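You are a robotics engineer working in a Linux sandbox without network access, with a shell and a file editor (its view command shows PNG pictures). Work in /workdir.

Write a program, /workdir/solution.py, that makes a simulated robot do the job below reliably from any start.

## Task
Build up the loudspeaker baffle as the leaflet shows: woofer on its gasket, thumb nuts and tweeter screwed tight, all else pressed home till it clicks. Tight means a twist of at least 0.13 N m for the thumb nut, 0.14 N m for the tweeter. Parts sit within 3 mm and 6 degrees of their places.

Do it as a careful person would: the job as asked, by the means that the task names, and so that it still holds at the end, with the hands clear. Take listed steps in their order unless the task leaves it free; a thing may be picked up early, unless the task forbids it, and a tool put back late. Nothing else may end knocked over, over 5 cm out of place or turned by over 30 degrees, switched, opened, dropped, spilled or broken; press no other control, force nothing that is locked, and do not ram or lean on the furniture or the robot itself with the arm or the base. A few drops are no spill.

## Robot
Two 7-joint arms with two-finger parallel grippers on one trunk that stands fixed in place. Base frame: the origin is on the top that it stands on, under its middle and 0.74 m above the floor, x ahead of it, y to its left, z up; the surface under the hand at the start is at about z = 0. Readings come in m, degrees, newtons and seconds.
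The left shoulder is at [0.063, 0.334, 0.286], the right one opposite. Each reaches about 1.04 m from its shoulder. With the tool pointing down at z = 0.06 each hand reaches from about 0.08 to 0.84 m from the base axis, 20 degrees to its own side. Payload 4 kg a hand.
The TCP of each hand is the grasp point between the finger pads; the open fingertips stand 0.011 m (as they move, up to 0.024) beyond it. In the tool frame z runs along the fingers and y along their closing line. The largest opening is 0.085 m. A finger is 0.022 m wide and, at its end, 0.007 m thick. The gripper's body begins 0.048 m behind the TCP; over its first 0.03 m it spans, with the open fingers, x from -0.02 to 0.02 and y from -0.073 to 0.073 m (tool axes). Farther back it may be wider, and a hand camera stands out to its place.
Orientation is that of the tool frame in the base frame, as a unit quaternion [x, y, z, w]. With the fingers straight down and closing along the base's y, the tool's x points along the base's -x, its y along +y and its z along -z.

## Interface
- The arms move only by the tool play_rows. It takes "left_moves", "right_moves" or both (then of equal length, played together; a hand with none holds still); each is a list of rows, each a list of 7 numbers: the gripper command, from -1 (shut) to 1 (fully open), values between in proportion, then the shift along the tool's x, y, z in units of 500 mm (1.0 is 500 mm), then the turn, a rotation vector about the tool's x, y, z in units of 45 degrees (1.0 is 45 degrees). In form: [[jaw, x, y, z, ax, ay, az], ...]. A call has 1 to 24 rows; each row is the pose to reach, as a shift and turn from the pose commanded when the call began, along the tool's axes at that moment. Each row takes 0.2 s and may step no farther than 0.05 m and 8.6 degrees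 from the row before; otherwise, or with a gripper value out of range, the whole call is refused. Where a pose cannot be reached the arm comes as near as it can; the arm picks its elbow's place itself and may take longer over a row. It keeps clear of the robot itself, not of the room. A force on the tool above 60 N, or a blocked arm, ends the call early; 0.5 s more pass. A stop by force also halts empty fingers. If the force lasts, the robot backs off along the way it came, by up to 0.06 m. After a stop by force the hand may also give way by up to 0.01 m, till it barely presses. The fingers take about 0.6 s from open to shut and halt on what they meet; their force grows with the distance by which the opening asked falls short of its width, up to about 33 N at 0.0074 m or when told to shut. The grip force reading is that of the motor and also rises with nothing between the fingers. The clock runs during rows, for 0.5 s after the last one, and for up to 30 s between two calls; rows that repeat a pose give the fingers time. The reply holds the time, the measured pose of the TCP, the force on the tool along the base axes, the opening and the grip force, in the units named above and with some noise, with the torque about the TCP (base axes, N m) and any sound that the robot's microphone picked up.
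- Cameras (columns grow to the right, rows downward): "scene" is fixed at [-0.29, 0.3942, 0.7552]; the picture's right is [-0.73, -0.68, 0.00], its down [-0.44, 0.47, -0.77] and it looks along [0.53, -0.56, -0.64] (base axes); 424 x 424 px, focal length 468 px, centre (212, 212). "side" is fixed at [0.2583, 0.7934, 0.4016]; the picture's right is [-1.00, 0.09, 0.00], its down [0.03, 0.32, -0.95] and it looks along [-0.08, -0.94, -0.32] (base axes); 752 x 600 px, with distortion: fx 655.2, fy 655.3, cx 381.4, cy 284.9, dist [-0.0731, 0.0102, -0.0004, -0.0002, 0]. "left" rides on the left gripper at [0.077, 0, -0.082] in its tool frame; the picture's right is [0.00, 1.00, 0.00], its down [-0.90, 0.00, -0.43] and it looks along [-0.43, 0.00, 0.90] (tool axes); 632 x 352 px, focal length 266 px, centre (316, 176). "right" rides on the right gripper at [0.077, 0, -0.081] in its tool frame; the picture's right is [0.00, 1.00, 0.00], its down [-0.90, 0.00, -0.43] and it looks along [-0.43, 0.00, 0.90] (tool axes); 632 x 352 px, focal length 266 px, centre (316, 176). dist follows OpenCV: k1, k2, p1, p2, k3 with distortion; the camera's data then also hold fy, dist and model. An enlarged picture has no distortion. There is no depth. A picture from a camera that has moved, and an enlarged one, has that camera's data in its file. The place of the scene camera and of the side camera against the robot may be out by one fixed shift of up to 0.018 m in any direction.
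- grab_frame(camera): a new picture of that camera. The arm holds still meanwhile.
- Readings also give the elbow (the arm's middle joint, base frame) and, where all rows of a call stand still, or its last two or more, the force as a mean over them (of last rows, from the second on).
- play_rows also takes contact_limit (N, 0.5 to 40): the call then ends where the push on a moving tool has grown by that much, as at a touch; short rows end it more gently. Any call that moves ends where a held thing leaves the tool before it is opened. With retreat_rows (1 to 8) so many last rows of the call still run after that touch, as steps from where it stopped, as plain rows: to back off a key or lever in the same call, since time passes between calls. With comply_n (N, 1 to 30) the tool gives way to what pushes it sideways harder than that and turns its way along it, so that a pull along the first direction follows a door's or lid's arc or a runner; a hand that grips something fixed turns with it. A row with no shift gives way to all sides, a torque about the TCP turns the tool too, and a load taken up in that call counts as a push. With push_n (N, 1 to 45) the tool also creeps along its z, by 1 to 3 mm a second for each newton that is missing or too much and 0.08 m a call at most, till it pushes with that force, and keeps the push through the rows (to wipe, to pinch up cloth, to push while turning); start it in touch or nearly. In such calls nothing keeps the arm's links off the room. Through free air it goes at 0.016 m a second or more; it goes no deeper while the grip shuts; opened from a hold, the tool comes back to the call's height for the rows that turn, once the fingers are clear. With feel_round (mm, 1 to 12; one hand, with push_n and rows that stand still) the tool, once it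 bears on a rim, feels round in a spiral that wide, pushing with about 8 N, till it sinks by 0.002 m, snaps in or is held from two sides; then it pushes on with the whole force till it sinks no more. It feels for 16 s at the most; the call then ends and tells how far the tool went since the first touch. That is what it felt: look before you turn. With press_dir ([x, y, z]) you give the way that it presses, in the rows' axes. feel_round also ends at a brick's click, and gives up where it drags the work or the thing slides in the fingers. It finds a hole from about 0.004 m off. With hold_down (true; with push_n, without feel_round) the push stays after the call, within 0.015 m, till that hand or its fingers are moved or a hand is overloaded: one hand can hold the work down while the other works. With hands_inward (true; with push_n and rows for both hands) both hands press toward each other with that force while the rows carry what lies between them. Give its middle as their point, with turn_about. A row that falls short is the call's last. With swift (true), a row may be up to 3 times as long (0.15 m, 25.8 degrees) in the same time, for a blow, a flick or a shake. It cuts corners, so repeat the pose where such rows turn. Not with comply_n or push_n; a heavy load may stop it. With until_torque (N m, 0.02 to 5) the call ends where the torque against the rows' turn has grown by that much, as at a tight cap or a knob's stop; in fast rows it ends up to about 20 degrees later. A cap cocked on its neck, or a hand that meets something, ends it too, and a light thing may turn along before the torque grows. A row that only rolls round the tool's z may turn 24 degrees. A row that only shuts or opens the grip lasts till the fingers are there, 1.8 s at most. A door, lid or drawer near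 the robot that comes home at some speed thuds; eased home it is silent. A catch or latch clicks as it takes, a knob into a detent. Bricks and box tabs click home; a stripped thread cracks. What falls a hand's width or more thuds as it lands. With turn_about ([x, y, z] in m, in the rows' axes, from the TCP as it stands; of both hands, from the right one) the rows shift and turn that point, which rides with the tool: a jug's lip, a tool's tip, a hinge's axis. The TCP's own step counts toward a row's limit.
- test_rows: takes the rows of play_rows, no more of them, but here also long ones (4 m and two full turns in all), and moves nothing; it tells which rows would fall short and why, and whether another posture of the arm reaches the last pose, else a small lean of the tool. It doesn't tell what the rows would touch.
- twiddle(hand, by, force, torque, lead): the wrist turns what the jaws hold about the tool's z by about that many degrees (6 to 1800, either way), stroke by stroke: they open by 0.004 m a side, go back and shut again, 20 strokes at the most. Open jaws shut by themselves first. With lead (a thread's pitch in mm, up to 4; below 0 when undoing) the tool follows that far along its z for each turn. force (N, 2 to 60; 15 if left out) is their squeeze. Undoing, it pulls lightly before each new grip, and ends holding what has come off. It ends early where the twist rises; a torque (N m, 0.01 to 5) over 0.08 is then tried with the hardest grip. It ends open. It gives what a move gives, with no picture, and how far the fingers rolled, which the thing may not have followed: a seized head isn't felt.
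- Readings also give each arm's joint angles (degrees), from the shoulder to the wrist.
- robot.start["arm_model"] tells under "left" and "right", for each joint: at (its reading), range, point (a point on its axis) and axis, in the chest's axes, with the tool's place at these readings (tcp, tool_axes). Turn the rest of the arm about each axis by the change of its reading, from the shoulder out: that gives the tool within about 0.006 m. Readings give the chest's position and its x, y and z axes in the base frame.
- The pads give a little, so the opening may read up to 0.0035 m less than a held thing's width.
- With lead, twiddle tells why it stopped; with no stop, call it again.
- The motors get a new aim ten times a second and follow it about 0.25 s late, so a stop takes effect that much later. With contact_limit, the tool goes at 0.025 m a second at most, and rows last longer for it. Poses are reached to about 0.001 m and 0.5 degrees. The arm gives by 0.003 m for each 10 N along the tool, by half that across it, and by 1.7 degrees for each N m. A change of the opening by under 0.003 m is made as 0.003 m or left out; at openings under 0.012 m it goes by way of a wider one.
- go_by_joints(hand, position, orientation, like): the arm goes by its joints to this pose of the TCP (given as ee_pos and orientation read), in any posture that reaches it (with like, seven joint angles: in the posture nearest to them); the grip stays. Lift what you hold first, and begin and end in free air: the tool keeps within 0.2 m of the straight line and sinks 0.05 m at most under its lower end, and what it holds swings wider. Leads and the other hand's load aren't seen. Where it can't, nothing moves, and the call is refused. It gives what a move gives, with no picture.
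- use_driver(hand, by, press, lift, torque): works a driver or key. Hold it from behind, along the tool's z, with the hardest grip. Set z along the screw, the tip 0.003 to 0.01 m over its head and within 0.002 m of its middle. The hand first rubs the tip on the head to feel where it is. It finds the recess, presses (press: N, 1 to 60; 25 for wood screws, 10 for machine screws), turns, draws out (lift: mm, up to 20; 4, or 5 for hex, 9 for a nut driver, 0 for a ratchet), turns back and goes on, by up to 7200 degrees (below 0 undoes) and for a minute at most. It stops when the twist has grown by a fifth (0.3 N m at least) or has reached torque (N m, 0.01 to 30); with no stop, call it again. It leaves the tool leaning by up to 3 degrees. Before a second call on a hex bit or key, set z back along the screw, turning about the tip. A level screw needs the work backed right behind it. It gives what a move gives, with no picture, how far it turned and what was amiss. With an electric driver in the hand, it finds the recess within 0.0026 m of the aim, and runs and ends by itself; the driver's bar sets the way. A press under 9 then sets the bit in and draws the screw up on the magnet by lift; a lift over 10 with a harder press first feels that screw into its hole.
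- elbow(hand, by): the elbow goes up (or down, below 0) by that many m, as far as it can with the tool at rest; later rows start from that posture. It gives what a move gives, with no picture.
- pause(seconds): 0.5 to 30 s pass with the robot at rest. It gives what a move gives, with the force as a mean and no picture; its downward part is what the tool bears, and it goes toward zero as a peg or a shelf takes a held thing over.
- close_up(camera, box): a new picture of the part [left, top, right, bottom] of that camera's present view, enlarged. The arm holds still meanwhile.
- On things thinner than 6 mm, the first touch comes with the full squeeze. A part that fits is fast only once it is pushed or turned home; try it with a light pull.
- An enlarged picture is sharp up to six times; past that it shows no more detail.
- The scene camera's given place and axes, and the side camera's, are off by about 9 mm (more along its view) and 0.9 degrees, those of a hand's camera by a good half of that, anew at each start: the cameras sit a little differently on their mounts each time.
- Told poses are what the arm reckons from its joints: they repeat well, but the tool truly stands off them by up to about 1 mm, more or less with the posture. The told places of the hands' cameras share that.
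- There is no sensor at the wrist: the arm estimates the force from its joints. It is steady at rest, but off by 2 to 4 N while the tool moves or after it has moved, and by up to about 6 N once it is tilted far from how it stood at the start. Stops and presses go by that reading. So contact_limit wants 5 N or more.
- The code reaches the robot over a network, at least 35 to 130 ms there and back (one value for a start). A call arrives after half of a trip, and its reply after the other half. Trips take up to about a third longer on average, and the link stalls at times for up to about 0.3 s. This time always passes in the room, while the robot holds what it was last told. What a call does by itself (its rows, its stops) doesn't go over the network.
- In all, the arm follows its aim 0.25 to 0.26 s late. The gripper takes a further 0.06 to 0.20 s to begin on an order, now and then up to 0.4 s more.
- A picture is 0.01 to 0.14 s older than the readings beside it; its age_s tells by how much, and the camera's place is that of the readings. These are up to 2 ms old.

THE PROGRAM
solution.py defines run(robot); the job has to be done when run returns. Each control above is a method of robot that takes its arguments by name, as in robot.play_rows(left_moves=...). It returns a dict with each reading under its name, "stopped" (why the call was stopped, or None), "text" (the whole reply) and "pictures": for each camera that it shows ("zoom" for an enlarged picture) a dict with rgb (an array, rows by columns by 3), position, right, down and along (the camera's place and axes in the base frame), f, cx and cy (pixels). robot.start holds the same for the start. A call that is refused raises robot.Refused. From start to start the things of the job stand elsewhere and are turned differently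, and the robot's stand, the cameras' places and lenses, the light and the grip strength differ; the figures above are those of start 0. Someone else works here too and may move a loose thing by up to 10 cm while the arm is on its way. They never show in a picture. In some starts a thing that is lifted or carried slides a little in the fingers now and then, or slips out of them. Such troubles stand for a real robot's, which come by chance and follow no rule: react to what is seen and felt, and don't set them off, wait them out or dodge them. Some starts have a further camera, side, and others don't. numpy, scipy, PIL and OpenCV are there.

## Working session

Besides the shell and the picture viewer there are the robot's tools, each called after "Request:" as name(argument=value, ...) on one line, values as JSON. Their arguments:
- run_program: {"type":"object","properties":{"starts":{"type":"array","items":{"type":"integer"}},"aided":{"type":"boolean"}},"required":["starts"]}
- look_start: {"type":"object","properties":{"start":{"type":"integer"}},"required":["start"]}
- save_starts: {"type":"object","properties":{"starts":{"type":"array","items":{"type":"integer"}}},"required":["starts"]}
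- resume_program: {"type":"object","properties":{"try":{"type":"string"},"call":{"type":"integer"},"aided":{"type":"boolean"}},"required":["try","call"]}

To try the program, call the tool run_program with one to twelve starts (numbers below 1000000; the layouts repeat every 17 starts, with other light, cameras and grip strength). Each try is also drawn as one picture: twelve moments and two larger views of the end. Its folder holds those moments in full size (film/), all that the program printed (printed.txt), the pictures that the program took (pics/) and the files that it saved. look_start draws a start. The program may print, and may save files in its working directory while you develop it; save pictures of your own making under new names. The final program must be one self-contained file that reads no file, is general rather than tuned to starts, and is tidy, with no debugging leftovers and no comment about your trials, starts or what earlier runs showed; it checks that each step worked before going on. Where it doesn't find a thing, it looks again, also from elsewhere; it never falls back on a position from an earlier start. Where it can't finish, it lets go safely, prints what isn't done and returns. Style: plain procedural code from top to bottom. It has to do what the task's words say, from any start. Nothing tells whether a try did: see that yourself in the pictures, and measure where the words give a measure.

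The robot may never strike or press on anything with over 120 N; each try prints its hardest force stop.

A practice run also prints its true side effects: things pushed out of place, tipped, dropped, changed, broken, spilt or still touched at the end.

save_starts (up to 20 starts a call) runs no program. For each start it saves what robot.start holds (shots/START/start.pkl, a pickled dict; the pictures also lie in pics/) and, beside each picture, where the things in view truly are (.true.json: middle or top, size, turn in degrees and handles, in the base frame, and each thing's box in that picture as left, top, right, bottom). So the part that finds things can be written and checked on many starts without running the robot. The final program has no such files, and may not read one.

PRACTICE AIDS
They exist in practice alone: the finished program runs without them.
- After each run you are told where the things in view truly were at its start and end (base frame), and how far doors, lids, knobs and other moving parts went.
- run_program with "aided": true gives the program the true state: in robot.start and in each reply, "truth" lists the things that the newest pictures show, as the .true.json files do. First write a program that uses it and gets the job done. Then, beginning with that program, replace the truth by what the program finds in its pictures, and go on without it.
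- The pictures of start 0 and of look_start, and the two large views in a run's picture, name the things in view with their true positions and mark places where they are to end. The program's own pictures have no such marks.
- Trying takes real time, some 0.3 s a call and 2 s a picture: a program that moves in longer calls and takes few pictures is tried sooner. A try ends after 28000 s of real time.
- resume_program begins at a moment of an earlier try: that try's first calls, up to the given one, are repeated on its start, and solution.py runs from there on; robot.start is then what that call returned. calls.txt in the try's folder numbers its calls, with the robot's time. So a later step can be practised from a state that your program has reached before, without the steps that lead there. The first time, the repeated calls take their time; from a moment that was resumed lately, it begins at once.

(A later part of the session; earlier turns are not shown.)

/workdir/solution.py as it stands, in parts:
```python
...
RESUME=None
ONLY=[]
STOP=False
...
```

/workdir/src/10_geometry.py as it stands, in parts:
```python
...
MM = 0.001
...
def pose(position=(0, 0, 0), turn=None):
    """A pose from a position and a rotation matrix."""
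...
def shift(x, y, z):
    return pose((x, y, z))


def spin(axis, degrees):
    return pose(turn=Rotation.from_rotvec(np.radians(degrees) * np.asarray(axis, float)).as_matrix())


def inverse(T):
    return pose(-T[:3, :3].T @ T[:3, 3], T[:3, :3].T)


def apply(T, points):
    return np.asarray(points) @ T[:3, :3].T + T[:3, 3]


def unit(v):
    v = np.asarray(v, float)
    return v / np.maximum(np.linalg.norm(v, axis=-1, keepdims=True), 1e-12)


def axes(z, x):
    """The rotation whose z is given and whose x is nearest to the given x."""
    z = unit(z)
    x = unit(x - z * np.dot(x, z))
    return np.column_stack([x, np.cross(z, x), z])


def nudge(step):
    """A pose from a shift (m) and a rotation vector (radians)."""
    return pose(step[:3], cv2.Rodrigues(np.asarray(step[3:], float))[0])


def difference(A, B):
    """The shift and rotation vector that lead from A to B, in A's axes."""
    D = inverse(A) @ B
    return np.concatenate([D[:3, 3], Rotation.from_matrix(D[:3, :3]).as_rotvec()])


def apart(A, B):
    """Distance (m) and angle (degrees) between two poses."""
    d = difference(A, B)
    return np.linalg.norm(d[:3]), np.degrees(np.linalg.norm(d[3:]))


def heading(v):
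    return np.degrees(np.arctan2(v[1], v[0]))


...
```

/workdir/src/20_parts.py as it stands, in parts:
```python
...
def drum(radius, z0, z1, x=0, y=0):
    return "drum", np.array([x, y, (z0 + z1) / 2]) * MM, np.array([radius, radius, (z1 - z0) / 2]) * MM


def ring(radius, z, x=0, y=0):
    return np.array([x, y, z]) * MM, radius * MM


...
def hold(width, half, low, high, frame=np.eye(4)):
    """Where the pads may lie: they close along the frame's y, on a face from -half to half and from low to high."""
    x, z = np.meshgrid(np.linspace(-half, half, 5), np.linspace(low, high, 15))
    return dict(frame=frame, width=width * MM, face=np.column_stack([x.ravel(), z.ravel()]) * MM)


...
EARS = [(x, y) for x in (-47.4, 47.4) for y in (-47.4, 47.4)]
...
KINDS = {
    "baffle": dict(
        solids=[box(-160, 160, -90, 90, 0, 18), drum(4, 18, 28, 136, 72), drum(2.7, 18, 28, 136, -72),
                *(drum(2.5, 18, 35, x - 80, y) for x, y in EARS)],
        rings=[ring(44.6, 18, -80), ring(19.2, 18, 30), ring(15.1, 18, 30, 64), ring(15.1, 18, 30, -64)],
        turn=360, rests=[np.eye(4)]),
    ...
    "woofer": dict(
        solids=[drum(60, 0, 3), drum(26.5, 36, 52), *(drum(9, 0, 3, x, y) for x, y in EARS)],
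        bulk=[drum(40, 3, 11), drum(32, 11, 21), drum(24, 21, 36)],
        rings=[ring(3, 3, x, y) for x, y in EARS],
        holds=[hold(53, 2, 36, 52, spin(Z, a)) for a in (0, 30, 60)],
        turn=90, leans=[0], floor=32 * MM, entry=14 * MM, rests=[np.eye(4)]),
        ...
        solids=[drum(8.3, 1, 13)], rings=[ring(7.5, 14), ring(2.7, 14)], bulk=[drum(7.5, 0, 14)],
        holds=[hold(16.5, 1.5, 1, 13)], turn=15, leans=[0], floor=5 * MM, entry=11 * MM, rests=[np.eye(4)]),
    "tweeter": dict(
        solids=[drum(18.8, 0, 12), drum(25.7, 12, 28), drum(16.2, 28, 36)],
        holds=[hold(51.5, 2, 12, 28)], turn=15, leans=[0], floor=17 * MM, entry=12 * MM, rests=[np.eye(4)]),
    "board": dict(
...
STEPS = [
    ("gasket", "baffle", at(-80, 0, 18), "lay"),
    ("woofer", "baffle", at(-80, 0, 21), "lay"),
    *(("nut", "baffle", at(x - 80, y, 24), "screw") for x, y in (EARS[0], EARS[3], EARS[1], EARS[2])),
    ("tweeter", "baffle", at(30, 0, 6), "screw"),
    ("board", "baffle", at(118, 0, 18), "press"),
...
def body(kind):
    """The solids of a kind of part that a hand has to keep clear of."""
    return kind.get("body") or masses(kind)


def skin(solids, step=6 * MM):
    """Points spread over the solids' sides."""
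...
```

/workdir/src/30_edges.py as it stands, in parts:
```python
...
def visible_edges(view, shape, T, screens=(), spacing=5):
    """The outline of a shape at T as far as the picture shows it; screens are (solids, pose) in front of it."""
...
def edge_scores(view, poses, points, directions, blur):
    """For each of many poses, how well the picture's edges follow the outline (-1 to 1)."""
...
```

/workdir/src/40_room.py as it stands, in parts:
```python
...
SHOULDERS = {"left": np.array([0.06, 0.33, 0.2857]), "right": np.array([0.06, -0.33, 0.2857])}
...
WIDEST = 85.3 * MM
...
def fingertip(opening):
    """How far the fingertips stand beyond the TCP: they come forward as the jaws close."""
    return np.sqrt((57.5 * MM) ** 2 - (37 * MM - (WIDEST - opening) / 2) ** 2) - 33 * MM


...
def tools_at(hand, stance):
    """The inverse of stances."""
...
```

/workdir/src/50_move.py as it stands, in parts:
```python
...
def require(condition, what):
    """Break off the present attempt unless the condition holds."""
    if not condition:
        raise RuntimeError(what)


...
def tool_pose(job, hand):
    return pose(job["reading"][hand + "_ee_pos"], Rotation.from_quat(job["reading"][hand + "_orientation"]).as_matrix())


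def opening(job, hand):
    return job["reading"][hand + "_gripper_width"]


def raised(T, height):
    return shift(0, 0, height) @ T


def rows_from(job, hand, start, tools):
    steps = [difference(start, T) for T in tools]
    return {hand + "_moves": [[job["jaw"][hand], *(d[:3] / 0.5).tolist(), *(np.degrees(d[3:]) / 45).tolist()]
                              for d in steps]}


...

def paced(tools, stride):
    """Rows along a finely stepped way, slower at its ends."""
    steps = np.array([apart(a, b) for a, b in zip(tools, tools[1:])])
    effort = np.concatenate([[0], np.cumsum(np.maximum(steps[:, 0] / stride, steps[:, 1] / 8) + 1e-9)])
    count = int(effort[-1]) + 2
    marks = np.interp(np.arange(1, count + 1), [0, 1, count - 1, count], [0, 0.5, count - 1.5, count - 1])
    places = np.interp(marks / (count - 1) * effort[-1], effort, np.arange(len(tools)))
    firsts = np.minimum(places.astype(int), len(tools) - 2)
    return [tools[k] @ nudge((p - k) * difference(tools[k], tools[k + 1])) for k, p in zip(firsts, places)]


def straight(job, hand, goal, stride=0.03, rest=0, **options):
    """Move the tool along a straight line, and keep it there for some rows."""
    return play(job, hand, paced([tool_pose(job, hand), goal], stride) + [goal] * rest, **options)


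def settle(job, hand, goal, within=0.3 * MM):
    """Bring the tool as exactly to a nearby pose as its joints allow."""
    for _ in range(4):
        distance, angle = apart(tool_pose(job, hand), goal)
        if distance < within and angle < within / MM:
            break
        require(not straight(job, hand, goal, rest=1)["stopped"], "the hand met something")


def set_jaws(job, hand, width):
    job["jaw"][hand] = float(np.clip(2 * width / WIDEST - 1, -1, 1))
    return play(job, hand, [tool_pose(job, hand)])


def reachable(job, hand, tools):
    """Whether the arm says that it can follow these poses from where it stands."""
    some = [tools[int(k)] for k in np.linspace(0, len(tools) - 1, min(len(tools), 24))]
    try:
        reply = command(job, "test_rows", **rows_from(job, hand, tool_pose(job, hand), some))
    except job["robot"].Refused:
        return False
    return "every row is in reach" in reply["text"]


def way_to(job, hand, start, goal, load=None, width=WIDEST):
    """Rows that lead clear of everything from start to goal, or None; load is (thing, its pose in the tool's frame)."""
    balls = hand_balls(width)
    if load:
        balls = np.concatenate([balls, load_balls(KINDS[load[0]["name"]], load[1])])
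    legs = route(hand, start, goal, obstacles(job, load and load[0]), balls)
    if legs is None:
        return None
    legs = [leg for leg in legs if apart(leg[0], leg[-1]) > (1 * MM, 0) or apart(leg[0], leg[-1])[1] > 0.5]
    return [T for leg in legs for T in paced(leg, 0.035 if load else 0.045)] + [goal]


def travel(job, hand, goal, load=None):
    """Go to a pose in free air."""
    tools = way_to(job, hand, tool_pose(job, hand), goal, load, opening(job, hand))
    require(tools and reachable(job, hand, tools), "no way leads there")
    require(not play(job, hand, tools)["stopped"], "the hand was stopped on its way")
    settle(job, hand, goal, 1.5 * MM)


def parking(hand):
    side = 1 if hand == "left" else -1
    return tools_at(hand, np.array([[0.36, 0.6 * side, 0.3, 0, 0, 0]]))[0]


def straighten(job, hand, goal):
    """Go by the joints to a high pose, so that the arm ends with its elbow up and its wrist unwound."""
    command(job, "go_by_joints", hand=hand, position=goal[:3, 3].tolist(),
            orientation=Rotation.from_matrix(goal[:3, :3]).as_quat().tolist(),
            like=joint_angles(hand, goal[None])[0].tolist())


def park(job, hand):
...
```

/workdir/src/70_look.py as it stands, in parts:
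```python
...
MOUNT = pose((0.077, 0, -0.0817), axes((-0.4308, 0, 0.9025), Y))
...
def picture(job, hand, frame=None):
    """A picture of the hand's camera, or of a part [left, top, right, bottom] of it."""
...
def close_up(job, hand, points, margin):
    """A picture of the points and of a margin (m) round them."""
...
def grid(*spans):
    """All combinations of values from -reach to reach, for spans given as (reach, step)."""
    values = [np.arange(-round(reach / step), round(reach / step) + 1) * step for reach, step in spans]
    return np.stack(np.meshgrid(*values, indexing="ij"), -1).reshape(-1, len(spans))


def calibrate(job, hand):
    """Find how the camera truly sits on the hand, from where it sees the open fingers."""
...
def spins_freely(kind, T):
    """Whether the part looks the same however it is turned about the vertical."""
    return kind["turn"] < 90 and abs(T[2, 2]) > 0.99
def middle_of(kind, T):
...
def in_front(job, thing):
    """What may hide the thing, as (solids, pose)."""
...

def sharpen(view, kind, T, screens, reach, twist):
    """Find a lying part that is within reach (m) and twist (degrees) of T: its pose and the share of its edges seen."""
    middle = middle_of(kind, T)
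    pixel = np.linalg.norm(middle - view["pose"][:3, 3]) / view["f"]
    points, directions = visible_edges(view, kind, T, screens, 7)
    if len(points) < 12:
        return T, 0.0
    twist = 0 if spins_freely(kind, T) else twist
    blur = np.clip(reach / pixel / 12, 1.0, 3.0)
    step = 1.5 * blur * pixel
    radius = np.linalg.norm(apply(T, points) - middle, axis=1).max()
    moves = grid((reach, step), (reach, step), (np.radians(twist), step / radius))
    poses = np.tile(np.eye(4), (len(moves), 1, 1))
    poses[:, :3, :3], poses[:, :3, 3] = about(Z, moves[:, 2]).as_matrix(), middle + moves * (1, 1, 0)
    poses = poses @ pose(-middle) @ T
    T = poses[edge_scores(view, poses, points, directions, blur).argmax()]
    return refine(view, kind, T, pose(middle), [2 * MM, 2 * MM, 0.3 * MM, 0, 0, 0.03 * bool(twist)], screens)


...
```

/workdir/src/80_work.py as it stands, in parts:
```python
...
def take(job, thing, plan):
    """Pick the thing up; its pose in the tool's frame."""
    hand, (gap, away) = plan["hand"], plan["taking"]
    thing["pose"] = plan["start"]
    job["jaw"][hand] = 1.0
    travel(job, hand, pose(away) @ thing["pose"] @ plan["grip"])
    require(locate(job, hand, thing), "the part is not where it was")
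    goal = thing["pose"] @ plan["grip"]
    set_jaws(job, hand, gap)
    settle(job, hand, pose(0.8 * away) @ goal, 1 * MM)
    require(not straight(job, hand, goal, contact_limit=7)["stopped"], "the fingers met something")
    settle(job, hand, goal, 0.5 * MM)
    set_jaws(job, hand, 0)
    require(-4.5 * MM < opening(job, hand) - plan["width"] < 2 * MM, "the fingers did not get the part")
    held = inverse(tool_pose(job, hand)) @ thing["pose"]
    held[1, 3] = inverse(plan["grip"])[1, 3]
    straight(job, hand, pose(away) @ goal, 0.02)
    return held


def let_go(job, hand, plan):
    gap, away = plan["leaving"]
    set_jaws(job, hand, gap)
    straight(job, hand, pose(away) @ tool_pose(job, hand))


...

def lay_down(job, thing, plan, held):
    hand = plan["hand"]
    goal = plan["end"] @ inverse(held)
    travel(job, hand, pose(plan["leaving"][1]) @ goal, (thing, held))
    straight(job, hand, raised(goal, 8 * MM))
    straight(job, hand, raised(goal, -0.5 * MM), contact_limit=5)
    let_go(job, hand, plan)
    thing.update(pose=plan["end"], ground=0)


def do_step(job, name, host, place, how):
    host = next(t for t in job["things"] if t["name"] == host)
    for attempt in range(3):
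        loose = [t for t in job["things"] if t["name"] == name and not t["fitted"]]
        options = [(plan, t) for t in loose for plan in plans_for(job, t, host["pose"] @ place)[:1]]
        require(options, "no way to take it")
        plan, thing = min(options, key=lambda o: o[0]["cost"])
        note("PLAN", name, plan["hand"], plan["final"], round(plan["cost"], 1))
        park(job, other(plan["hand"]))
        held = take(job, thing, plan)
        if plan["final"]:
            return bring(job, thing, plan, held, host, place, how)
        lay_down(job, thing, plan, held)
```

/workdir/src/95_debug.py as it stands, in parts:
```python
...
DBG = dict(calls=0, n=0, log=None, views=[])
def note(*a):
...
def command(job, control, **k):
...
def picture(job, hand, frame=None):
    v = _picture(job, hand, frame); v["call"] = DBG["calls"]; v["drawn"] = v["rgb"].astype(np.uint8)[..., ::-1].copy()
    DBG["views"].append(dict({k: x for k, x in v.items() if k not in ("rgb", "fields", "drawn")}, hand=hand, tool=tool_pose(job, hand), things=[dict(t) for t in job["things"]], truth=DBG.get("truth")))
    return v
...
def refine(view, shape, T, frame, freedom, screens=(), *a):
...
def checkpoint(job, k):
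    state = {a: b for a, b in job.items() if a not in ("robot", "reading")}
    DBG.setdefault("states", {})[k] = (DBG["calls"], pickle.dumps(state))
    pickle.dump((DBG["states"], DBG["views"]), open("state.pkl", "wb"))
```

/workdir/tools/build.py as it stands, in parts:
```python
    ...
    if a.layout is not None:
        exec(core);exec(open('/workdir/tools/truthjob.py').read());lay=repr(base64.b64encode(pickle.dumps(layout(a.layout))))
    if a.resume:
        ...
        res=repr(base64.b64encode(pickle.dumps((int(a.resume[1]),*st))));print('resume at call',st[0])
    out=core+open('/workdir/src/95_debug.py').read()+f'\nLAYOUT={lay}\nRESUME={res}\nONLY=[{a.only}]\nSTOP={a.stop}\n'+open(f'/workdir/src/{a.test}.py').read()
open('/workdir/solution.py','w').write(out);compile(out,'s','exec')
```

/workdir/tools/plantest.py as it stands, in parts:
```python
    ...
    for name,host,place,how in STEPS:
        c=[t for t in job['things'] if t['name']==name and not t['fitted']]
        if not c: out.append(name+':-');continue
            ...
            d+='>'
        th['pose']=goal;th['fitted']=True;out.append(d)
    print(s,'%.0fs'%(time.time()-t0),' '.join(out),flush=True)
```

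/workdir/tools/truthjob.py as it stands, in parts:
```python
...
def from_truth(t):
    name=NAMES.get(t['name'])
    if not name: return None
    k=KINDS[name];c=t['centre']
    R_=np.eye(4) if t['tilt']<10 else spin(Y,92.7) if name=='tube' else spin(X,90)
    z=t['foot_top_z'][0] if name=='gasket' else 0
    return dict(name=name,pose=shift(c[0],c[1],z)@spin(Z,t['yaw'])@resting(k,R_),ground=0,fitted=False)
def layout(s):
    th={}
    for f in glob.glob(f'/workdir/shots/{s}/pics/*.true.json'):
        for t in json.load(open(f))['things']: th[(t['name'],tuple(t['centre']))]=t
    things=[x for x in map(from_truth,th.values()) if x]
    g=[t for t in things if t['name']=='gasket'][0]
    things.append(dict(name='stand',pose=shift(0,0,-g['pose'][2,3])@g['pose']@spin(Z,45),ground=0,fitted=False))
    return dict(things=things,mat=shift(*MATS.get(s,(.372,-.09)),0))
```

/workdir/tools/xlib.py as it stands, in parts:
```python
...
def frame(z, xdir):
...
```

View /workdir/pics/a.png

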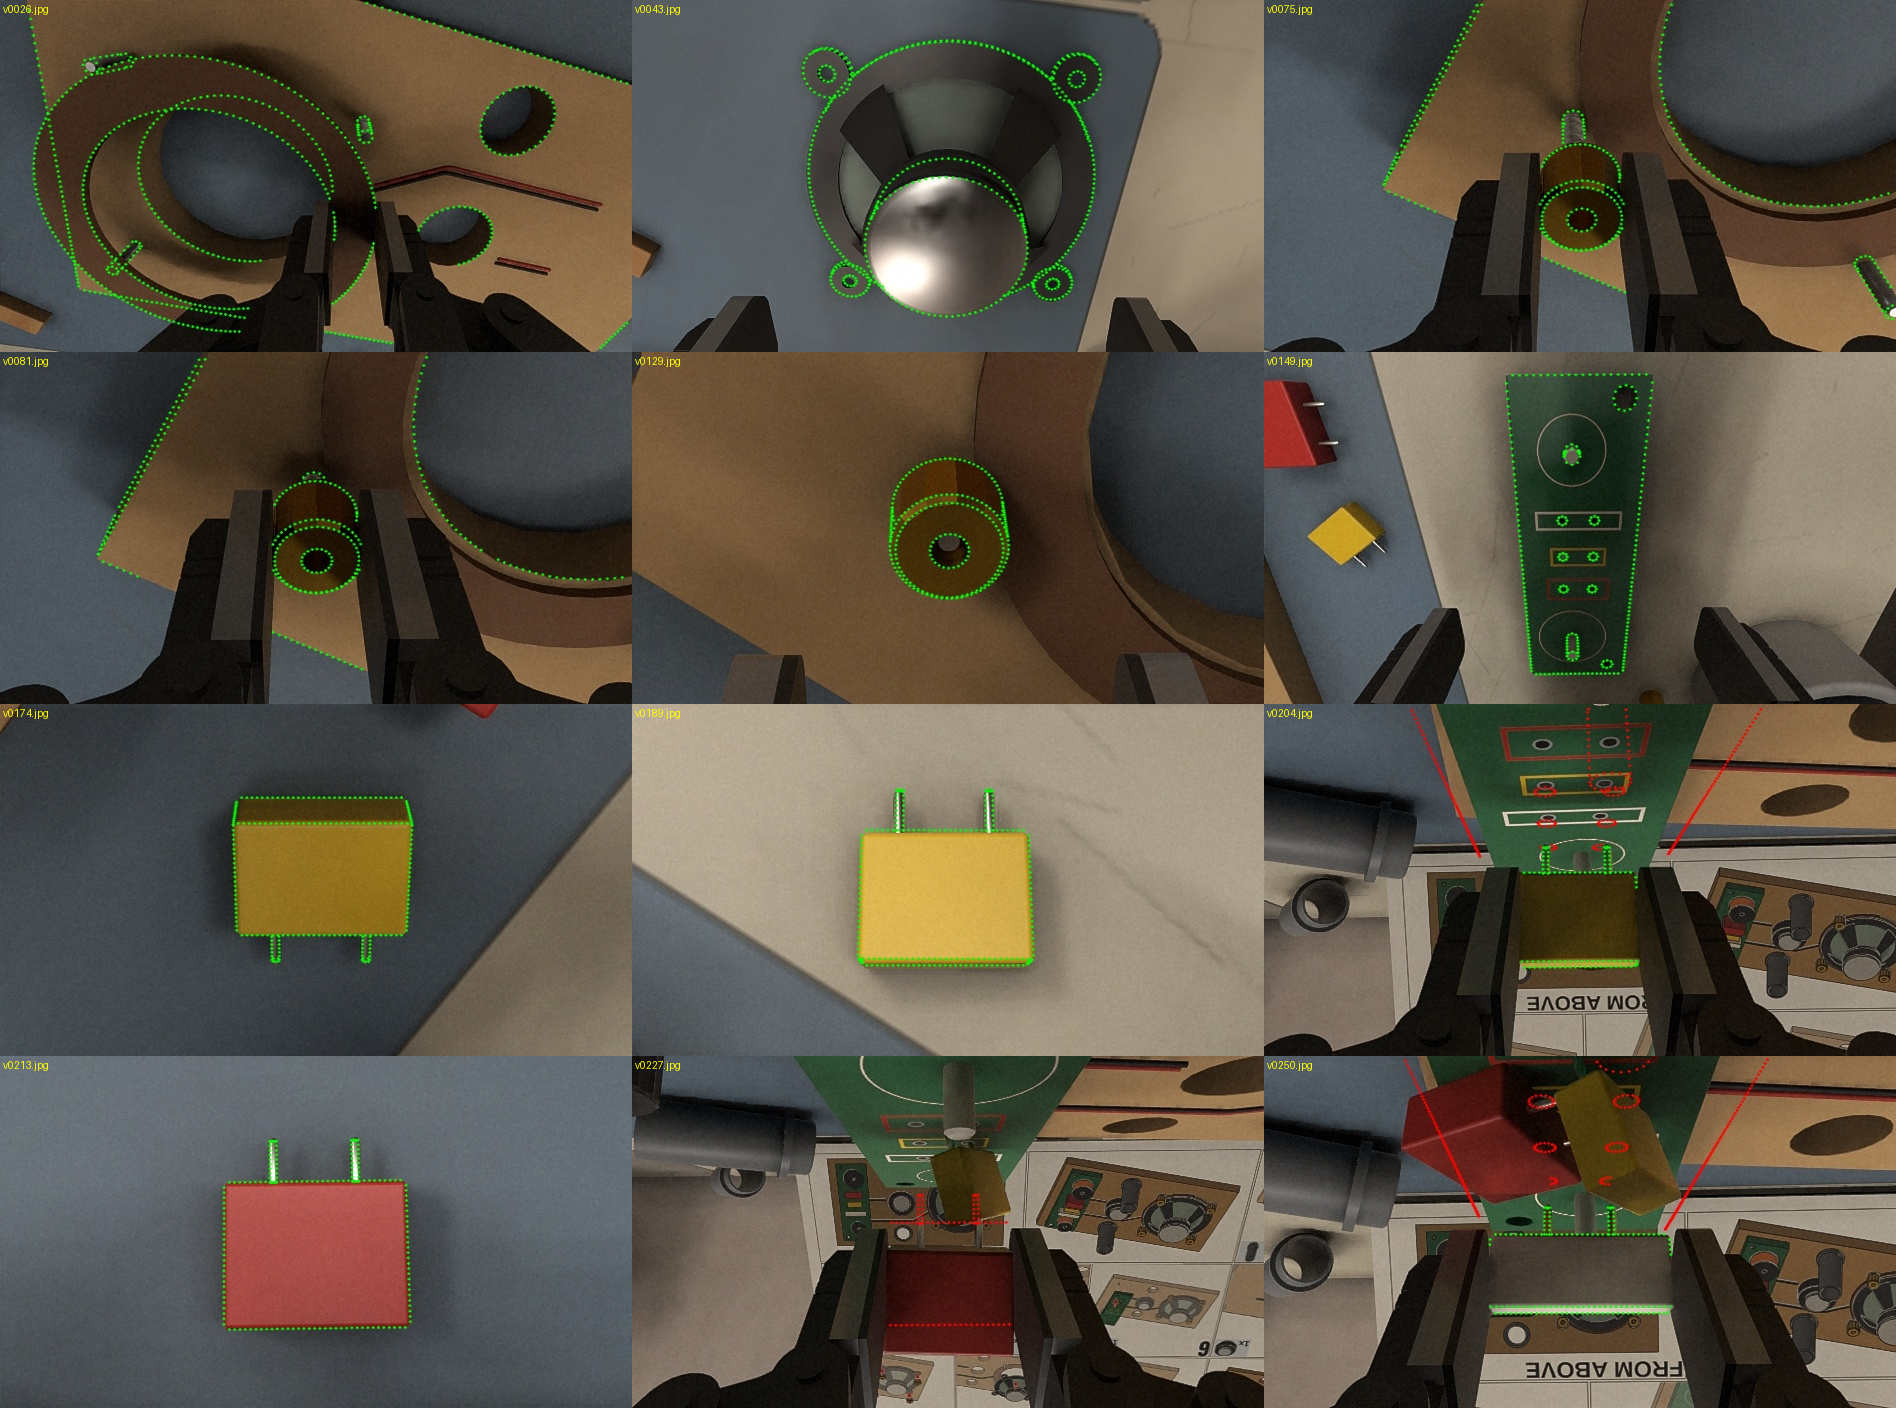

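```bash
cd /workdir; cat > src/98_pos.py <<'E'
def run(robot):
    job = dict(robot=robot, reading=robot.start, jaw=dict(left=1.0, right=1.0), mount={}, clicks=0)
    h="left"; out=[]
    T=tools_at(h,np.array([[0.5,-0.8,0.12,0,0,0.5]]))[0]
    straighten(job,h,T)
    aim=[T]
    def go(tag,tools,**k):
        r=robot.play_rows(**rows_from(job,h,aim[0],tools),**k); job["reading"]=r; aim[0]=tools[-1]
        m=tool_pose(job,h); out.append((tag,aim[0].copy(),m,r["time_s"],r["left_joint angles"]))
    for k in range(4): go("still",[T]*3)
    for k in range(14): go("x0.2",[shift(.0002*(k+1),0,0)@T])
    for k in range(14): go("x-0.2",[shift(.0028-.0002*(k+1),0,0)@T])
    for k in range(10): go("updown",[raised(T,.004),T,T])
    for k in range(10): go("updown20",[raised(T,.02),raised(T,.005),T,T])
    for k in range(8): go("down2",[raised(T,-.002*(k+1))]*2)
    for k in range(8): go("slow",[raised(T,-.016+.016*(k%2==0))],contact_limit=6)
    for k in range(8): go("shake",[shift(*(0.003*0.6**i*np.array([np.cos(2.4*i),np.sin(2.4*i),0])))@T for i in range(6)]+[T,T])
    for k in range(4): go("long",[T]*24)
    pickle.dump(out,open("pos.pkl","wb"))
E
python tools/build.py --test 98_pos
```

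```text
(no output)
```

Request:
run_program(starts=[1], aided=true)

```text
start 1: the program ran to its end; ended at 117 s after 81 calls; force stops 0; side effects: none; picture: runs/008_start1/film.png
truly, at the start (base frame, m): loudspeaker baffle middle [0.372, -0.09, 0.018], turned -90.0 degrees; woofer gasket middle [0.297, 0.165, 0.01], turned 90.0 degrees; woofer middle [0.465, 0.18, 0.026], turned -95.0 degrees; thumb nut middle [0.245, -0.142, 0.007], turned 168.0 degrees; thumb nut middle [0.22, 0.045, 0.007], turned 111.0 degrees; thumb nut middle [0.247, -0.067, 0.007], turned 124.0 degrees; thumb nut middle [0.171, 0.009, 0.007], turned -95.0 degrees; tweeter middle [0.491, -0.366, 0.018], turned -179.0 degrees; port tube middle [0.64, -0.371, 0.017], turned -13.0 degrees; port tube middle [0.506, -0.198, 0.04], turned -76.0 degrees; crossover board middle [0.307, -0.3, 0.013], turned -93.0 degrees; large coil middle [0.503, -0.042, 0.01], turned -158.0 degrees; small coil middle [0.179, -0.439, 0.01], turned 71.0 degrees; bass capacitor middle [0.454, -0.298, 0.007], turned 136.0 degrees; treble capacitor middle [0.149, -0.09, 0.005], turned 84.0 degrees; ceramic resistor middle [0.153, -0.273, 0.005], turned 20.0 degrees
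truly, at the end (base frame, m): loudspeaker baffle middle [0.372, -0.09, 0.018], turned -90.0 degrees; woofer gasket middle [0.297, 0.165, 0.01], turned 90.0 degrees; woofer middle [0.465, 0.18, 0.026], turned -95.0 degrees; thumb nut middle [0.245, -0.142, 0.007], turned 168.0 degrees; thumb nut middle [0.22, 0.045, 0.007], turned 111.0 degrees; thumb nut middle [0.247, -0.067, 0.007], turned 124.0 degrees; thumb nut middle [0.171, 0.009, 0.007], turned -95.0 degrees; tweeter middle [0.491, -0.366, 0.018], turned -179.0 degrees; port tube middle [0.64, -0.371, 0.017], turned -13.0 degrees; port tube middle [0.506, -0.198, 0.04], turned -76.0 degrees; crossover board middle [0.307, -0.3, 0.013], turned -93.0 degrees; large coil middle [0.503, -0.042, 0.01], turned -158.0 degrees; small coil middle [0.179, -0.439, 0.01], turned 71.0 degrees; bass capacitor middle [0.454, -0.298, 0.007], turned 136.0 degrees; treble capacitor middle [0.149, -0.09, 0.005], turned 84.0 degrees; ceramic resistor middle [0.153, -0.273, 0.005], turned 20.0 degrees
```

```bash
cd /workdir; python - <<'E'
import pickle,numpy as np
exec(open('src/10_geometry.py').read())
o=pickle.load(open('runs/008_start1/pos.pkl','rb'));last=None
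for tag,a,m,t,j in o:
    if tag!=last: print('\n'+tag,end=': ');last=tag
    e=(m[:3,3]-a[:3,3])*1000;print('(%.1f %.1f %.1f|%.2f)'%(*e,apart(a,m)[1]),end=' ')
E
```

```text
still: (0.2 0.1 -0.1|0.13) (0.2 0.1 0.0|0.13) (0.3 0.1 0.0|0.13) (0.3 0.1 0.0|0.13) 
x0.2: (0.1 0.1 0.0|0.13) (-0.1 0.1 0.0|0.13) (-0.3 0.1 0.0|0.13) (-0.5 0.1 0.0|0.13) (0.1 -0.6 -0.1|0.13) (0.4 0.5 -0.4|0.13) (0.2 0.3 -0.2|0.13) (0.0 0.4 -0.3|0.13) (-0.2 0.4 -0.2|0.13) (-0.4 0.4 -0.3|0.13) (0.3 -0.0 0.0|0.13) (0.0 0.1 -0.1|0.13) (0.2 0.8 -0.2|0.13) (0.0 0.7 -0.2|0.13) 
x-0.2: (0.2 0.8 -0.2|0.13) (0.4 0.7 -0.2|0.13) (0.6 0.7 -0.2|0.13) (0.5 -0.2 -0.1|0.13) (-0.3 0.3 -0.2|0.13) (0.0 0.2 0.0|0.13) (0.2 0.2 -0.1|0.13) (0.4 0.2 -0.1|0.13) (0.6 0.2 -0.1|0.13) (0.8 0.2 -0.1|0.13) (-0.5 0.1 -0.4|0.13) (-0.2 0.1 -0.4|0.13) (0.0 0.1 -0.4|0.13) (0.2 0.1 -0.4|0.13) 
updown: (0.3 -0.0 -0.1|0.13) (0.2 -0.0 0.0|0.13) (-0.1 0.3 -0.4|0.13) (0.0 0.3 -0.2|0.13) (0.0 0.2 -0.4|0.13) (0.1 0.1 -0.2|0.13) (0.2 -0.0 0.3|0.13) (0.2 -0.0 0.0|0.13) (0.0 -0.0 0.0|0.13) (0.3 -0.2 0.0|0.13) 
updown20: (0.3 -0.0 0.1|0.13) (0.1 0.2 0.0|0.13) (-0.1 0.4 0.0|0.13) (-0.4 0.1 0.2|0.13) (-0.4 0.1 0.2|0.13) (-0.3 0.1 -0.1|0.13) (0.0 -0.1 -0.2|0.13) (-0.6 0.4 0.4|0.13) (-0.4 0.1 0.1|0.13) (-0.8 0.3 0.1|0.13) 
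down2: (-0.5 -0.0 -0.2|0.13) (-0.2 -0.1 0.0|0.13) (-0.4 -0.0 -0.1|0.13) (-0.3 0.1 -0.1|0.13) (-0.4 -0.0 -0.2|0.13) (-0.5 -0.1 -0.3|0.13) (-0.2 -0.1 -0.8|0.13) (-0.3 -0.3 0.3|0.13) 
slow: (-0.5 -0.1 0.1|0.13) (-0.1 -0.2 0.3|0.17) (0.0 -0.3 0.3|0.13) (-0.3 -0.2 0.1|0.17) (-0.4 -0.1 0.4|0.13) (-0.3 -0.1 0.1|0.13) (-0.5 0.1 0.5|0.13) (-0.3 -0.2 -0.4|0.17) 
shake: (0.2 0.2 -0.2|0.13) (0.2 -0.0 0.0|0.13) (0.1 0.1 -0.2|0.13) (0.1 -0.2 -0.5|0.13) (0.2 -0.0 0.2|0.13) (0.0 -0.5 0.0|0.13) (-0.4 0.1 -0.6|0.13) (-0.2 0.1 0.3|0.13) 
long: (-0.2 -0.0 0.3|0.13) (-0.2 -0.0 0.3|0.13) (-0.2 -0.0 0.3|0.13) (-0.2 -0.0 0.3|0.13) 
```

```bash
cd /workdir; python - <<'E'
def sub(f,a,b):
    s=open(f).read(); assert a in s,(f,a); open(f,'w').write(s.replace(a,b))
f='src/50_move.py'
s=open(f).read()
i=s.index('def rows_from');j=s.index('def paced')
s=s[:i]+'''def rows_from(job, hand, tools):
    """The rows that lead from the pose last asked of the hand through these poses."""
    rows, turn = [], np.zeros(3)
    for T in tools:
        d = difference(job["aim"][hand], T)
        turn = min((d[3:], d[3:] - 2 * np.pi * unit(d[3:])), key=lambda v: np.linalg.norm(v - turn))
        rows.append([job["jaw"][hand], *(d[:3] / 0.5).tolist(), *(np.degrees(turn) / 45).tolist()])
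    return {hand + "_moves": rows}


def play(job, hand, tools, **options):
    """Take the tool through these poses, one a row; the last reply.

    The joints move in small jumps, so the pose asked is a better base for the next rows than the pose read,
    as long as the two agree.
    """
    for first in range(0, len(tools), 20):
        some = tools[first:first + 20]
        reply = command(job, "play_rows", **rows_from(job, hand, some), **options)
        error = difference(some[-1], tool_pose(job, hand))
        astray = reply["stopped"] or "push_n" in options or np.linalg.norm(error[:3]) > 1.3 * MM
        job["aim"][hand] = some[-1] @ nudge(error if astray else 0.3 * error)
        if reply["stopped"]:
            break
    return reply


'''+s[j:]
i=s.index('def straight(');j=s.index('def way_to')
s=s[:i]+'''def straight(job, hand, goal, stride=0.03, rest=0, **options):
    """Move the tool along a straight line, and keep it there for some rows."""
    return play(job, hand, paced([job["aim"][hand], goal], stride) + [goal] * rest, **options)


def settle(job, hand, goal):
    """Bring the tool as exactly to a nearby pose as its joints allow."""
    for _ in range(3):
        require(not straight(job, hand, goal, rest=1)["stopped"], "the hand met something")
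        if near(tool_pose(job, hand), goal, 0.8 * MM, 0.5):
            break


def near(A, B, distance, degrees):
    return np.all(np.less(apart(A, B), (distance, degrees)))


def set_jaws(job, hand, width):
    job["jaw"][hand] = float(np.clip(2 * width / WIDEST - 1, -1, 1))
    return play(job, hand, [job["aim"][hand]])


def reachable(job, hand, tools):
    """Whether the arm says that it can follow these poses from where it stands."""
    some = [tools[int(k)] for k in np.linspace(0, len(tools) - 1, min(len(tools), 24))]
    try:
        return "every row is in reach" in command(job, "test_rows", **rows_from(job, hand, some))["text"]
    except job["robot"].Refused:
        return False


'''+s[j:]
open(f,'w').write(s)
sub(f,'''    legs = [leg for leg in legs if apart(leg[0], leg[-1]) > (1 * MM, 0) or apart(leg[0], leg[-1])[1] > 0.5]
''','''    legs = [leg for leg in legs if not near(leg[0], leg[-1], 1 * MM, 0.5)]
''')
sub(f,'''way_to(job, hand, tool_pose(job, hand), goal, load, opening(job, hand))''','''way_to(job, hand, job["aim"][hand], goal, load, opening(job, hand))''')
sub(f,'''    settle(job, hand, goal, 1.5 * MM)
''','''    if not near(tool_pose(job, hand), goal, 3 * MM, 2):
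        settle(job, hand, goal)
''')
sub(f,'''goal[None])[0].tolist())
''','''goal[None])[0].tolist())
    job["aim"][hand] = tool_pose(job, hand)
''')
f='src/20_parts.py'
sub(f,'drum(26.5, 36, 52)','drum(28, 36, 50.5)');sub(f,'hold(53, 2, 36, 52','hold(56, 2, 36, 50');sub(f,'rings=[ring(3, 3, x, y) for x, y in EARS]','rings=[ring(26.5, 52), ring(47, 3), *(ring(3, 3, x, y) for x, y in EARS)]');sub(f,'drum(24, 21, 36)]','drum(24, 21, 36), drum(26.5, 50, 52)]')
sub(f,'turn=15, leans=[0], floor=5 * MM','turn=15, leans=range(-45, 46, 15), floor=5 * MM')
sub(f,'turn=15, leans=[0], floor=17 * MM','turn=15, leans=range(-45, 46, 15), floor=15 * MM')
f='src/70_look.py'
s=open(f).read()
i=s.index('def sharpen')
s=s[:i]+'''def search(view, kind, T, frame, reach, screens):
    """The pose at which the outline best follows the picture's edges, within reach along and about the frame's axes."""
    points, directions = visible_edges(view, kind, T, screens, 8)
    if len(points) < 12:
        return T
    world = apply(T, points)
    pixel = np.median(np.linalg.norm(world - view["pose"][:3, 3], axis=1)) / view["f"]
    levers = np.array([1, 1, 1] + [np.percentile(np.linalg.norm(world - frame[:3, 3], axis=1), 80)] * 3)
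    blur = np.clip((reach * levers).max() / pixel / 14, 1.0, 4.0)
    moves = grid(*zip(reach, np.maximum(1.5 * blur * pixel / levers, np.divide(reach, 12))))
    poses = np.tile(np.eye(4), (len(moves), 1, 1))
    poses[:, :3, :3], poses[:, :3, 3] = Rotation.from_rotvec(moves[:, 3:]).as_matrix(), moves[:, :3]
    poses = frame @ poses @ inverse(frame) @ T
    every = len(points) // 150 + 1
    return poses[edge_scores(view, poses, points[::every], directions[::every], blur).argmax()]


def match(view, kind, T, frame, likely, possible, screens=()):
    """Fit a part that is likely to be near T but may be farther off; its pose and the share of its edges seen."""
    close = refine(view, kind, T, frame, likely, screens)
    if close[1] > 0.8:
        return close
    found = search(view, kind, T, frame, np.array(possible), screens)
    far = refine(view, kind, found, found @ inverse(T) @ frame, np.maximum(likely, 0.3 * np.array(possible)), screens)
    return far if far[1] > close[1] + 0.06 else close


def match_lying(view, kind, T, middle, reach, twist, screens):
    """Fit a part that rests within reach (m) and twist (degrees, about the middle) of T."""
    twist = 0 if spins_freely(kind, T) else np.radians(twist)
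    return match(view, kind, T, pose(middle), [2 * MM, 2 * MM, 0.3 * MM, 0, 0, min(twist, 0.02)],
                 [reach, reach, 0, 0, 0, twist], screens)


def put(job, thing, T):
    """Note where a thing is; all that is fitted to it goes along."""
    for t in job["things"]:
        if t["host"] is thing:
            put(job, t, T @ inverse(thing["pose"]) @ t["pose"])
    thing["pose"] = T


def locate(job, hand, thing):
    """Measure where a loose thing lies, from close by; False if it is not where it was."""
    kind = KINDS[thing["name"]]
    view = close_up(job, hand, apply(thing["pose"], skin(body(kind))), 15 * MM)
    T, share = match_lying(view, kind, thing["pose"], middle_of(kind, thing["pose"]), 9 * MM, 15, in_front(job, thing))
    if share > 0.4:
        thing["pose"] = raised(T, thing["pose"][2, 3] - T[2, 3])
    return share > 0.4


def follow_baffle(job, hand):
    """The baffle is loose on the bench: see where it is now."""
    baffle = named(job, "baffle")[0]
    T, share = match_lying(picture(job, hand), KINDS["baffle"], baffle["pose"], tool_pose(job, hand)[:3, 3],
                           8 * MM, 10, in_front(job, baffle))
    if share > 0.4:
        put(job, baffle, raised(T, -T[2, 3]))
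    return share > 0.4


def named(job, name):
    return [t for t in job["things"] if t["name"] == name]


def sight(job, hand, thing, held, host, place):
    """Measure in one picture the part in the fingers and what is to take it; the part's pose in the tool's frame."""
    kind, tool, target = KINDS[thing["name"]], tool_pose(job, hand), host["pose"] @ place
    points = skin(body(kind))
    view = close_up(job, hand, np.concatenate([apply(tool @ held, points), apply(target, points)]), 25 * MM)
    pinch = tool @ shift(0, 0, fingertip(opening(job, hand)) - 8 * MM)
    thing["pose"], share = match(view, kind, tool @ held, pinch, [1 * MM, 0.5 * MM, 1 * MM, 0.005, 0.03, 0.005],
                                 [9 * MM, 0, 9 * MM, 0, 0.3, 0])
    require(share > 0.35, "the part is not seen in the fingers")
    seen, share = match(view, KINDS[host["name"]], host["pose"], pose(target[:3, 3]),
                        [1.5 * MM, 1.5 * MM, 0.3 * MM, 0, 0, 0.005], [7 * MM, 7 * MM, 0, 0, 0, 0.08], in_front(job, host))
    require(share > 0.35, "its place is not seen")
    root = host["host"] or host
    put(job, root, seen @ inverse(host["pose"]) @ root["pose"])
    return inverse(tool) @ thing["pose"]

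'''
open(f,'w').write(s)
f='src/80_work.py'
s=open(f).read()
sub(f,'settle(job, hand, pose(0.8 * away) @ goal, 1 * MM)','straight(job, hand, pose(0.8 * away) @ goal)')
sub(f,'''    settle(job, hand, goal, 0.5 * MM)
''','')
s=open(f).read()
i=s.index('def let_go');j=s.index('def lay_down')
s=s[:i]+'''def let_go(job, hand, gap, away):
    set_jaws(job, hand, gap)
    straight(job, hand, pose(away) @ job["aim"][hand], rest=1)


def push(job, hand, force, rows=4, **options):
    tool = job["aim"][hand]
    return play(job, hand, [tool] * rows, push_n=force, press_dir=(-tool[2, :3]).tolist(), **options)


def bring(job, thing, plan, held, host, place, how):
    hand, kind = plan["hand"], KINDS[thing["name"]]
    place = place @ spin(Z, heading((inverse(host["pose"] @ place) @ plan["end"])[:2, 0]))
    travel(job, hand, raised(plan["end"], kind["entry"] + 10 * MM) @ inverse(held), (thing, held))
    for k in range(3):
        before = host["pose"] @ place @ inverse(held)
        settle(job, hand, raised(before, kind["entry"] + 6 * MM))
        held = sight(job, hand, thing, held, host, place)
        goal = host["pose"] @ place @ inverse(held)
        if near(before, goal, 1.5 * MM, 1.5):
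            break
    settle(job, hand, raised(goal, kind["entry"] + 2 * MM))

    def left():
        d = (tool_pose(job, hand)[:3, 3] - goal[:3, 3]) / MM
        note("LEFT", thing["name"], d.round(1))
        return d[2]
    left()
    straight(job, hand, raised(goal, -1 * MM), contact_limit=6)
    if left() > kind["entry"] / MM - 2:
        push(job, hand, 10, feel_round=3)
        left()
    if how == "press":
        for force in (8, 15, 22, 30, 40):
            clicks = job["clicks"]
            push(job, hand, force, 8)
            left()
            if job["clicks"] > clicks:
                break
        close_up(job, hand, apply(host["pose"] @ place, skin(body(kind))), 20 * MM)
    if how == "screw":
        for k in range(6):
            reply = command(job, "twiddle", hand=hand, by=1800, force=15, torque=0.2, lead=0.8 if thing["name"] == "nut" else 3.0)
            job["aim"][hand] = tool_pose(job, hand)
            left()
            if "twist" in reply["text"]:
                break
    let_go(job, hand, *plan["leaving"])
    thing.update(pose=host["pose"] @ place, host=host)
    follow_baffle(job, hand)
    view = close_up(job, hand, apply(thing["pose"], skin(body(kind))), 15 * MM)
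    refine(view, kind, thing["pose"], thing["pose"], [0.5 * MM, 0.5 * MM, 3 * MM, 0, 0, 0], in_front(job, thing))


'''+s[j:]
s=s.replace('let_go(job, hand, plan)','let_go(job, hand, *plan["leaving"])').replace('not t["fitted"]','not t["host"]')
open(f,'w').write(s)
sub('tools/truthjob.py','fitted=False','host=None')
sub('tools/plantest.py',"not t['fitted']","not t['host']");sub('tools/plantest.py',"th['fitted']=True","th['host']=1")
sub('src/95_debug.py','things=[dict(t) for t in job["things"]]','things=[dict(t, host=t["host"] and t["host"]["name"]) for t in job["things"]]')
sub('src/95_debug.py','    state = {a: b','    state = {a: b')
t=open('tools/truthjob.py').read()
t=t[t.index('NAMES'):t.index('def layout')]
open('src/99_test.py','w').write(t+'''
def run(robot):
    job = dict(robot=robot, reading=robot.start, jaw=dict(left=1.0, right=1.0), mount={}, clicks=0)
    job["aim"] = {h: tool_pose(job, h) for h in SHOULDERS}
    first = 0
    if RESUME:
        first, DBG["calls"], state = pickle.loads(base64.b64decode(RESUME)); job.update(pickle.loads(state))
    else:
        things = [x for x in map(from_truth, robot.start["truth"]) if x]
        g = [t for t in things if t["name"] == "gasket"][0]; b = [t for t in things if t["name"] == "baffle"][0]["pose"][:3, 3]
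        things.append(dict(name="stand", pose=shift(0, 0, -g["pose"][2, 3]) @ g["pose"] @ spin(Z, 45), ground=0, host=None))
        o = np.array([.372, -.09, 0]); job.update(things=things, mat=pose(o + np.round((b - o) / .05) * .05))
        for hand in ("right", "left"):
            straighten(job, hand, parking(hand))
            note("cal", calibrate(job, hand), difference(MOUNT, job["mount"][hand]).round(4))
    for k, step in enumerate(STEPS):
        if k < first or (ONLY and k not in ONLY): continue
        checkpoint(job, k); note("=== STEP", k, step[0])
        try: do_step(job, *step)
        except (RuntimeError, robot.Refused) as e:
            note("FAILED", e); print("failed", k, e)
            if STOP: break
            for hand in ("left", "right"):
                set_jaws(job, hand, opening(job, hand) + 0.008); straight(job, hand, raised(tool_pose(job, hand), 0.06))
    checkpoint(job, 99)
''')
E
cat > tools/lg.sh <<'E'
#!/bin/bash
# compact view of a run's log
grep -v -E "^[0-9]+ rows . [0-9]+  t=[^|]*w=[0-9.]+ (j=\[[^]]*\] )?$|test_rows . [0-9]+   every|close_up|grab_frame" /workdir/runs/$1*/log.txt -h | sed -e 's/stopped in row .* hand): the force on the tool changed by as much as was asked.*got/CONTACT/' -e "s/'press_dir': \[[^]]*\]//" -e 's/ j=\[[^]]*\]//' -e "s/'//g" | cut -c1-${2:-330}
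E
chmod +x tools/lg.sh; python tools/build.py --only 0,1,2,6,7,8,9,10,11,12,13,14
```

```text
(no output)
```

Request:
run_program(starts=[0,3], aided=true)

```text
start 0: the program ran to its end; ended at 553 s after 294 calls; force stops 2, the hardest at 60 N; side effects: pressed on wall absorber with the arm or base; picture: runs/009_start0/film.png
truly, at the start (base frame, m): loudspeaker baffle middle [0.389, -0.099, 0.018], turned -92.0 degrees; woofer gasket middle [0.276, 0.164, 0.01], turned 106.0 degrees; woofer middle [0.464, 0.182, 0.026], turned -84.0 degrees; thumb nut middle [0.098, 0.074, 0.007], turned -100.0 degrees; thumb nut middle [0.235, 0.023, 0.007], turned -71.0 degrees; thumb nut middle [0.076, 0.018, 0.007], turned 120.0 degrees; thumb nut middle [0.248, -0.22, 0.007], turned -125.0 degrees; tweeter middle [0.352, -0.319, 0.018], turned 106.0 degrees; port tube middle [0.627, -0.408, 0.017], turned -38.0 degrees; port tube middle [0.467, -0.329, 0.017], turned -117.0 degrees; crossover board middle [0.125, -0.101, 0.013], turned 178.0 degrees; large coil middle [0.183, -0.363, 0.01], turned -122.0 degrees; small coil middle [0.155, -0.238, 0.01], turned 109.0 degrees; bass capacitor middle [0.243, -0.167, 0.007], turned 90.0 degrees; treble capacitor middle [0.238, -0.113, 0.005], turned 32.0 degrees; ceramic resistor middle [0.259, -0.323, 0.005], turned -180.0 degrees
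truly, at the end (base frame, m): loudspeaker baffle middle [0.383, -0.102, 0.018], turned -89.0 degrees; woofer gasket middle [0.382, -0.022, 0.02], turned 106.0 degrees; woofer middle [0.382, -0.022, 0.047], turned -89.0 degrees; thumb nut middle [0.098, 0.074, 0.007], turned -100.0 degrees; thumb nut middle [0.237, -0.046, 0.007], turned -66.0 degrees; thumb nut middle [0.076, 0.018, 0.007], turned 120.0 degrees; thumb nut middle [0.248, -0.22, 0.007], turned -125.0 degrees; tweeter middle [0.384, -0.132, 0.024], turned 141.0 degrees; port tube middle [0.705, -0.445, 0.016], turned 31.0 degrees; port tube middle [0.448, -0.131, 0.046], turned 164.0 degrees; crossover board middle [0.385, -0.221, 0.031], turned -89.0 degrees; large coil middle [0.335, -0.219, 0.041], turned -134.0 degrees; small coil middle [0.437, -0.217, 0.041], turned 136.0 degrees; bass capacitor middle [0.366, -0.221, 0.044], turned 91.0 degrees; treble capacitor middle [0.387, -0.221, 0.037], turned 91.0 degrees; ceramic resistor middle [0.406, -0.22, 0.036], turned 91.0 degrees
failed 2 the fingers did not get the part
failed 14 the hand was stopped on its way

start 3: the program ran to its end; ended at 687 s after 327 calls; force stops 0; side effects: none; picture: runs/009_start3/film.png
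truly, at the start (base frame, m): loudspeaker baffle middle [0.322, -0.04, 0.018], turned -90.0 degrees; woofer gasket middle [0.219, 0.213, 0.01], turned 103.0 degrees; woofer middle [0.413, 0.207, 0.026], turned -93.0 degrees; thumb nut middle [0.452, 0.082, 0.007], turned -70.0 degrees; thumb nut middle [0.177, -0.076, 0.007], turned -52.0 degrees; thumb nut middle [0.096, -0.018, 0.007], turned -19.0 degrees; thumb nut middle [0.148, 0.036, 0.007], turned -158.0 degrees; tweeter middle [0.544, -0.317, 0.018], turned 80.0 degrees; port tube middle [0.452, -0.22, 0.017], turned 155.0 degrees; port tube middle [0.411, -0.276, 0.017], turned 171.0 degrees; crossover board middle [0.242, -0.255, 0.013], turned 89.0 degrees; large coil middle [0.419, -0.36, 0.01], turned -159.0 degrees; small coil middle [0.112, -0.126, 0.01], turned -105.0 degrees; bass capacitor middle [0.449, -0.067, 0.007], turned -171.0 degrees; treble capacitor middle [0.455, -0.137, 0.005], turned -62.0 degrees; ceramic resistor middle [0.101, -0.224, 0.005], turned -78.0 degrees
truly, at the end (base frame, m): loudspeaker baffle middle [0.316, -0.042, 0.018], turned -88.0 degrees; woofer gasket middle [0.315, 0.038, 0.02], turned 93.0 degrees; woofer middle [0.313, 0.038, 0.047], turned -88.0 degrees; thumb nut middle [0.452, 0.082, 0.007], turned -70.0 degrees; thumb nut middle [0.265, 0.084, 0.031], turned -48.0 degrees; thumb nut middle [0.096, -0.018, 0.007], turned -19.0 degrees; thumb nut middle [0.148, 0.036, 0.007], turned -158.0 degrees; tweeter middle [0.317, -0.072, 0.028], turned 115.0 degrees; port tube middle [0.253, -0.074, 0.046], turned -154.0 degrees; port tube middle [0.381, -0.07, 0.046], turned 39.0 degrees; crossover board middle [0.32, -0.16, 0.031], turned -88.0 degrees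; large coil middle [0.419, -0.361, 0.01], turned -159.0 degrees; small coil middle [0.373, -0.156, 0.048], turned -74.0 degrees; bass capacitor middle [0.449, -0.067, 0.007], turned -171.0 degrees; treble capacitor middle [0.304, -0.16, 0.035], turned 94.0 degrees; ceramic resistor middle [0.353, -0.159, 0.035], turned -89.0 degrees
failed 9 the fingers met something
```

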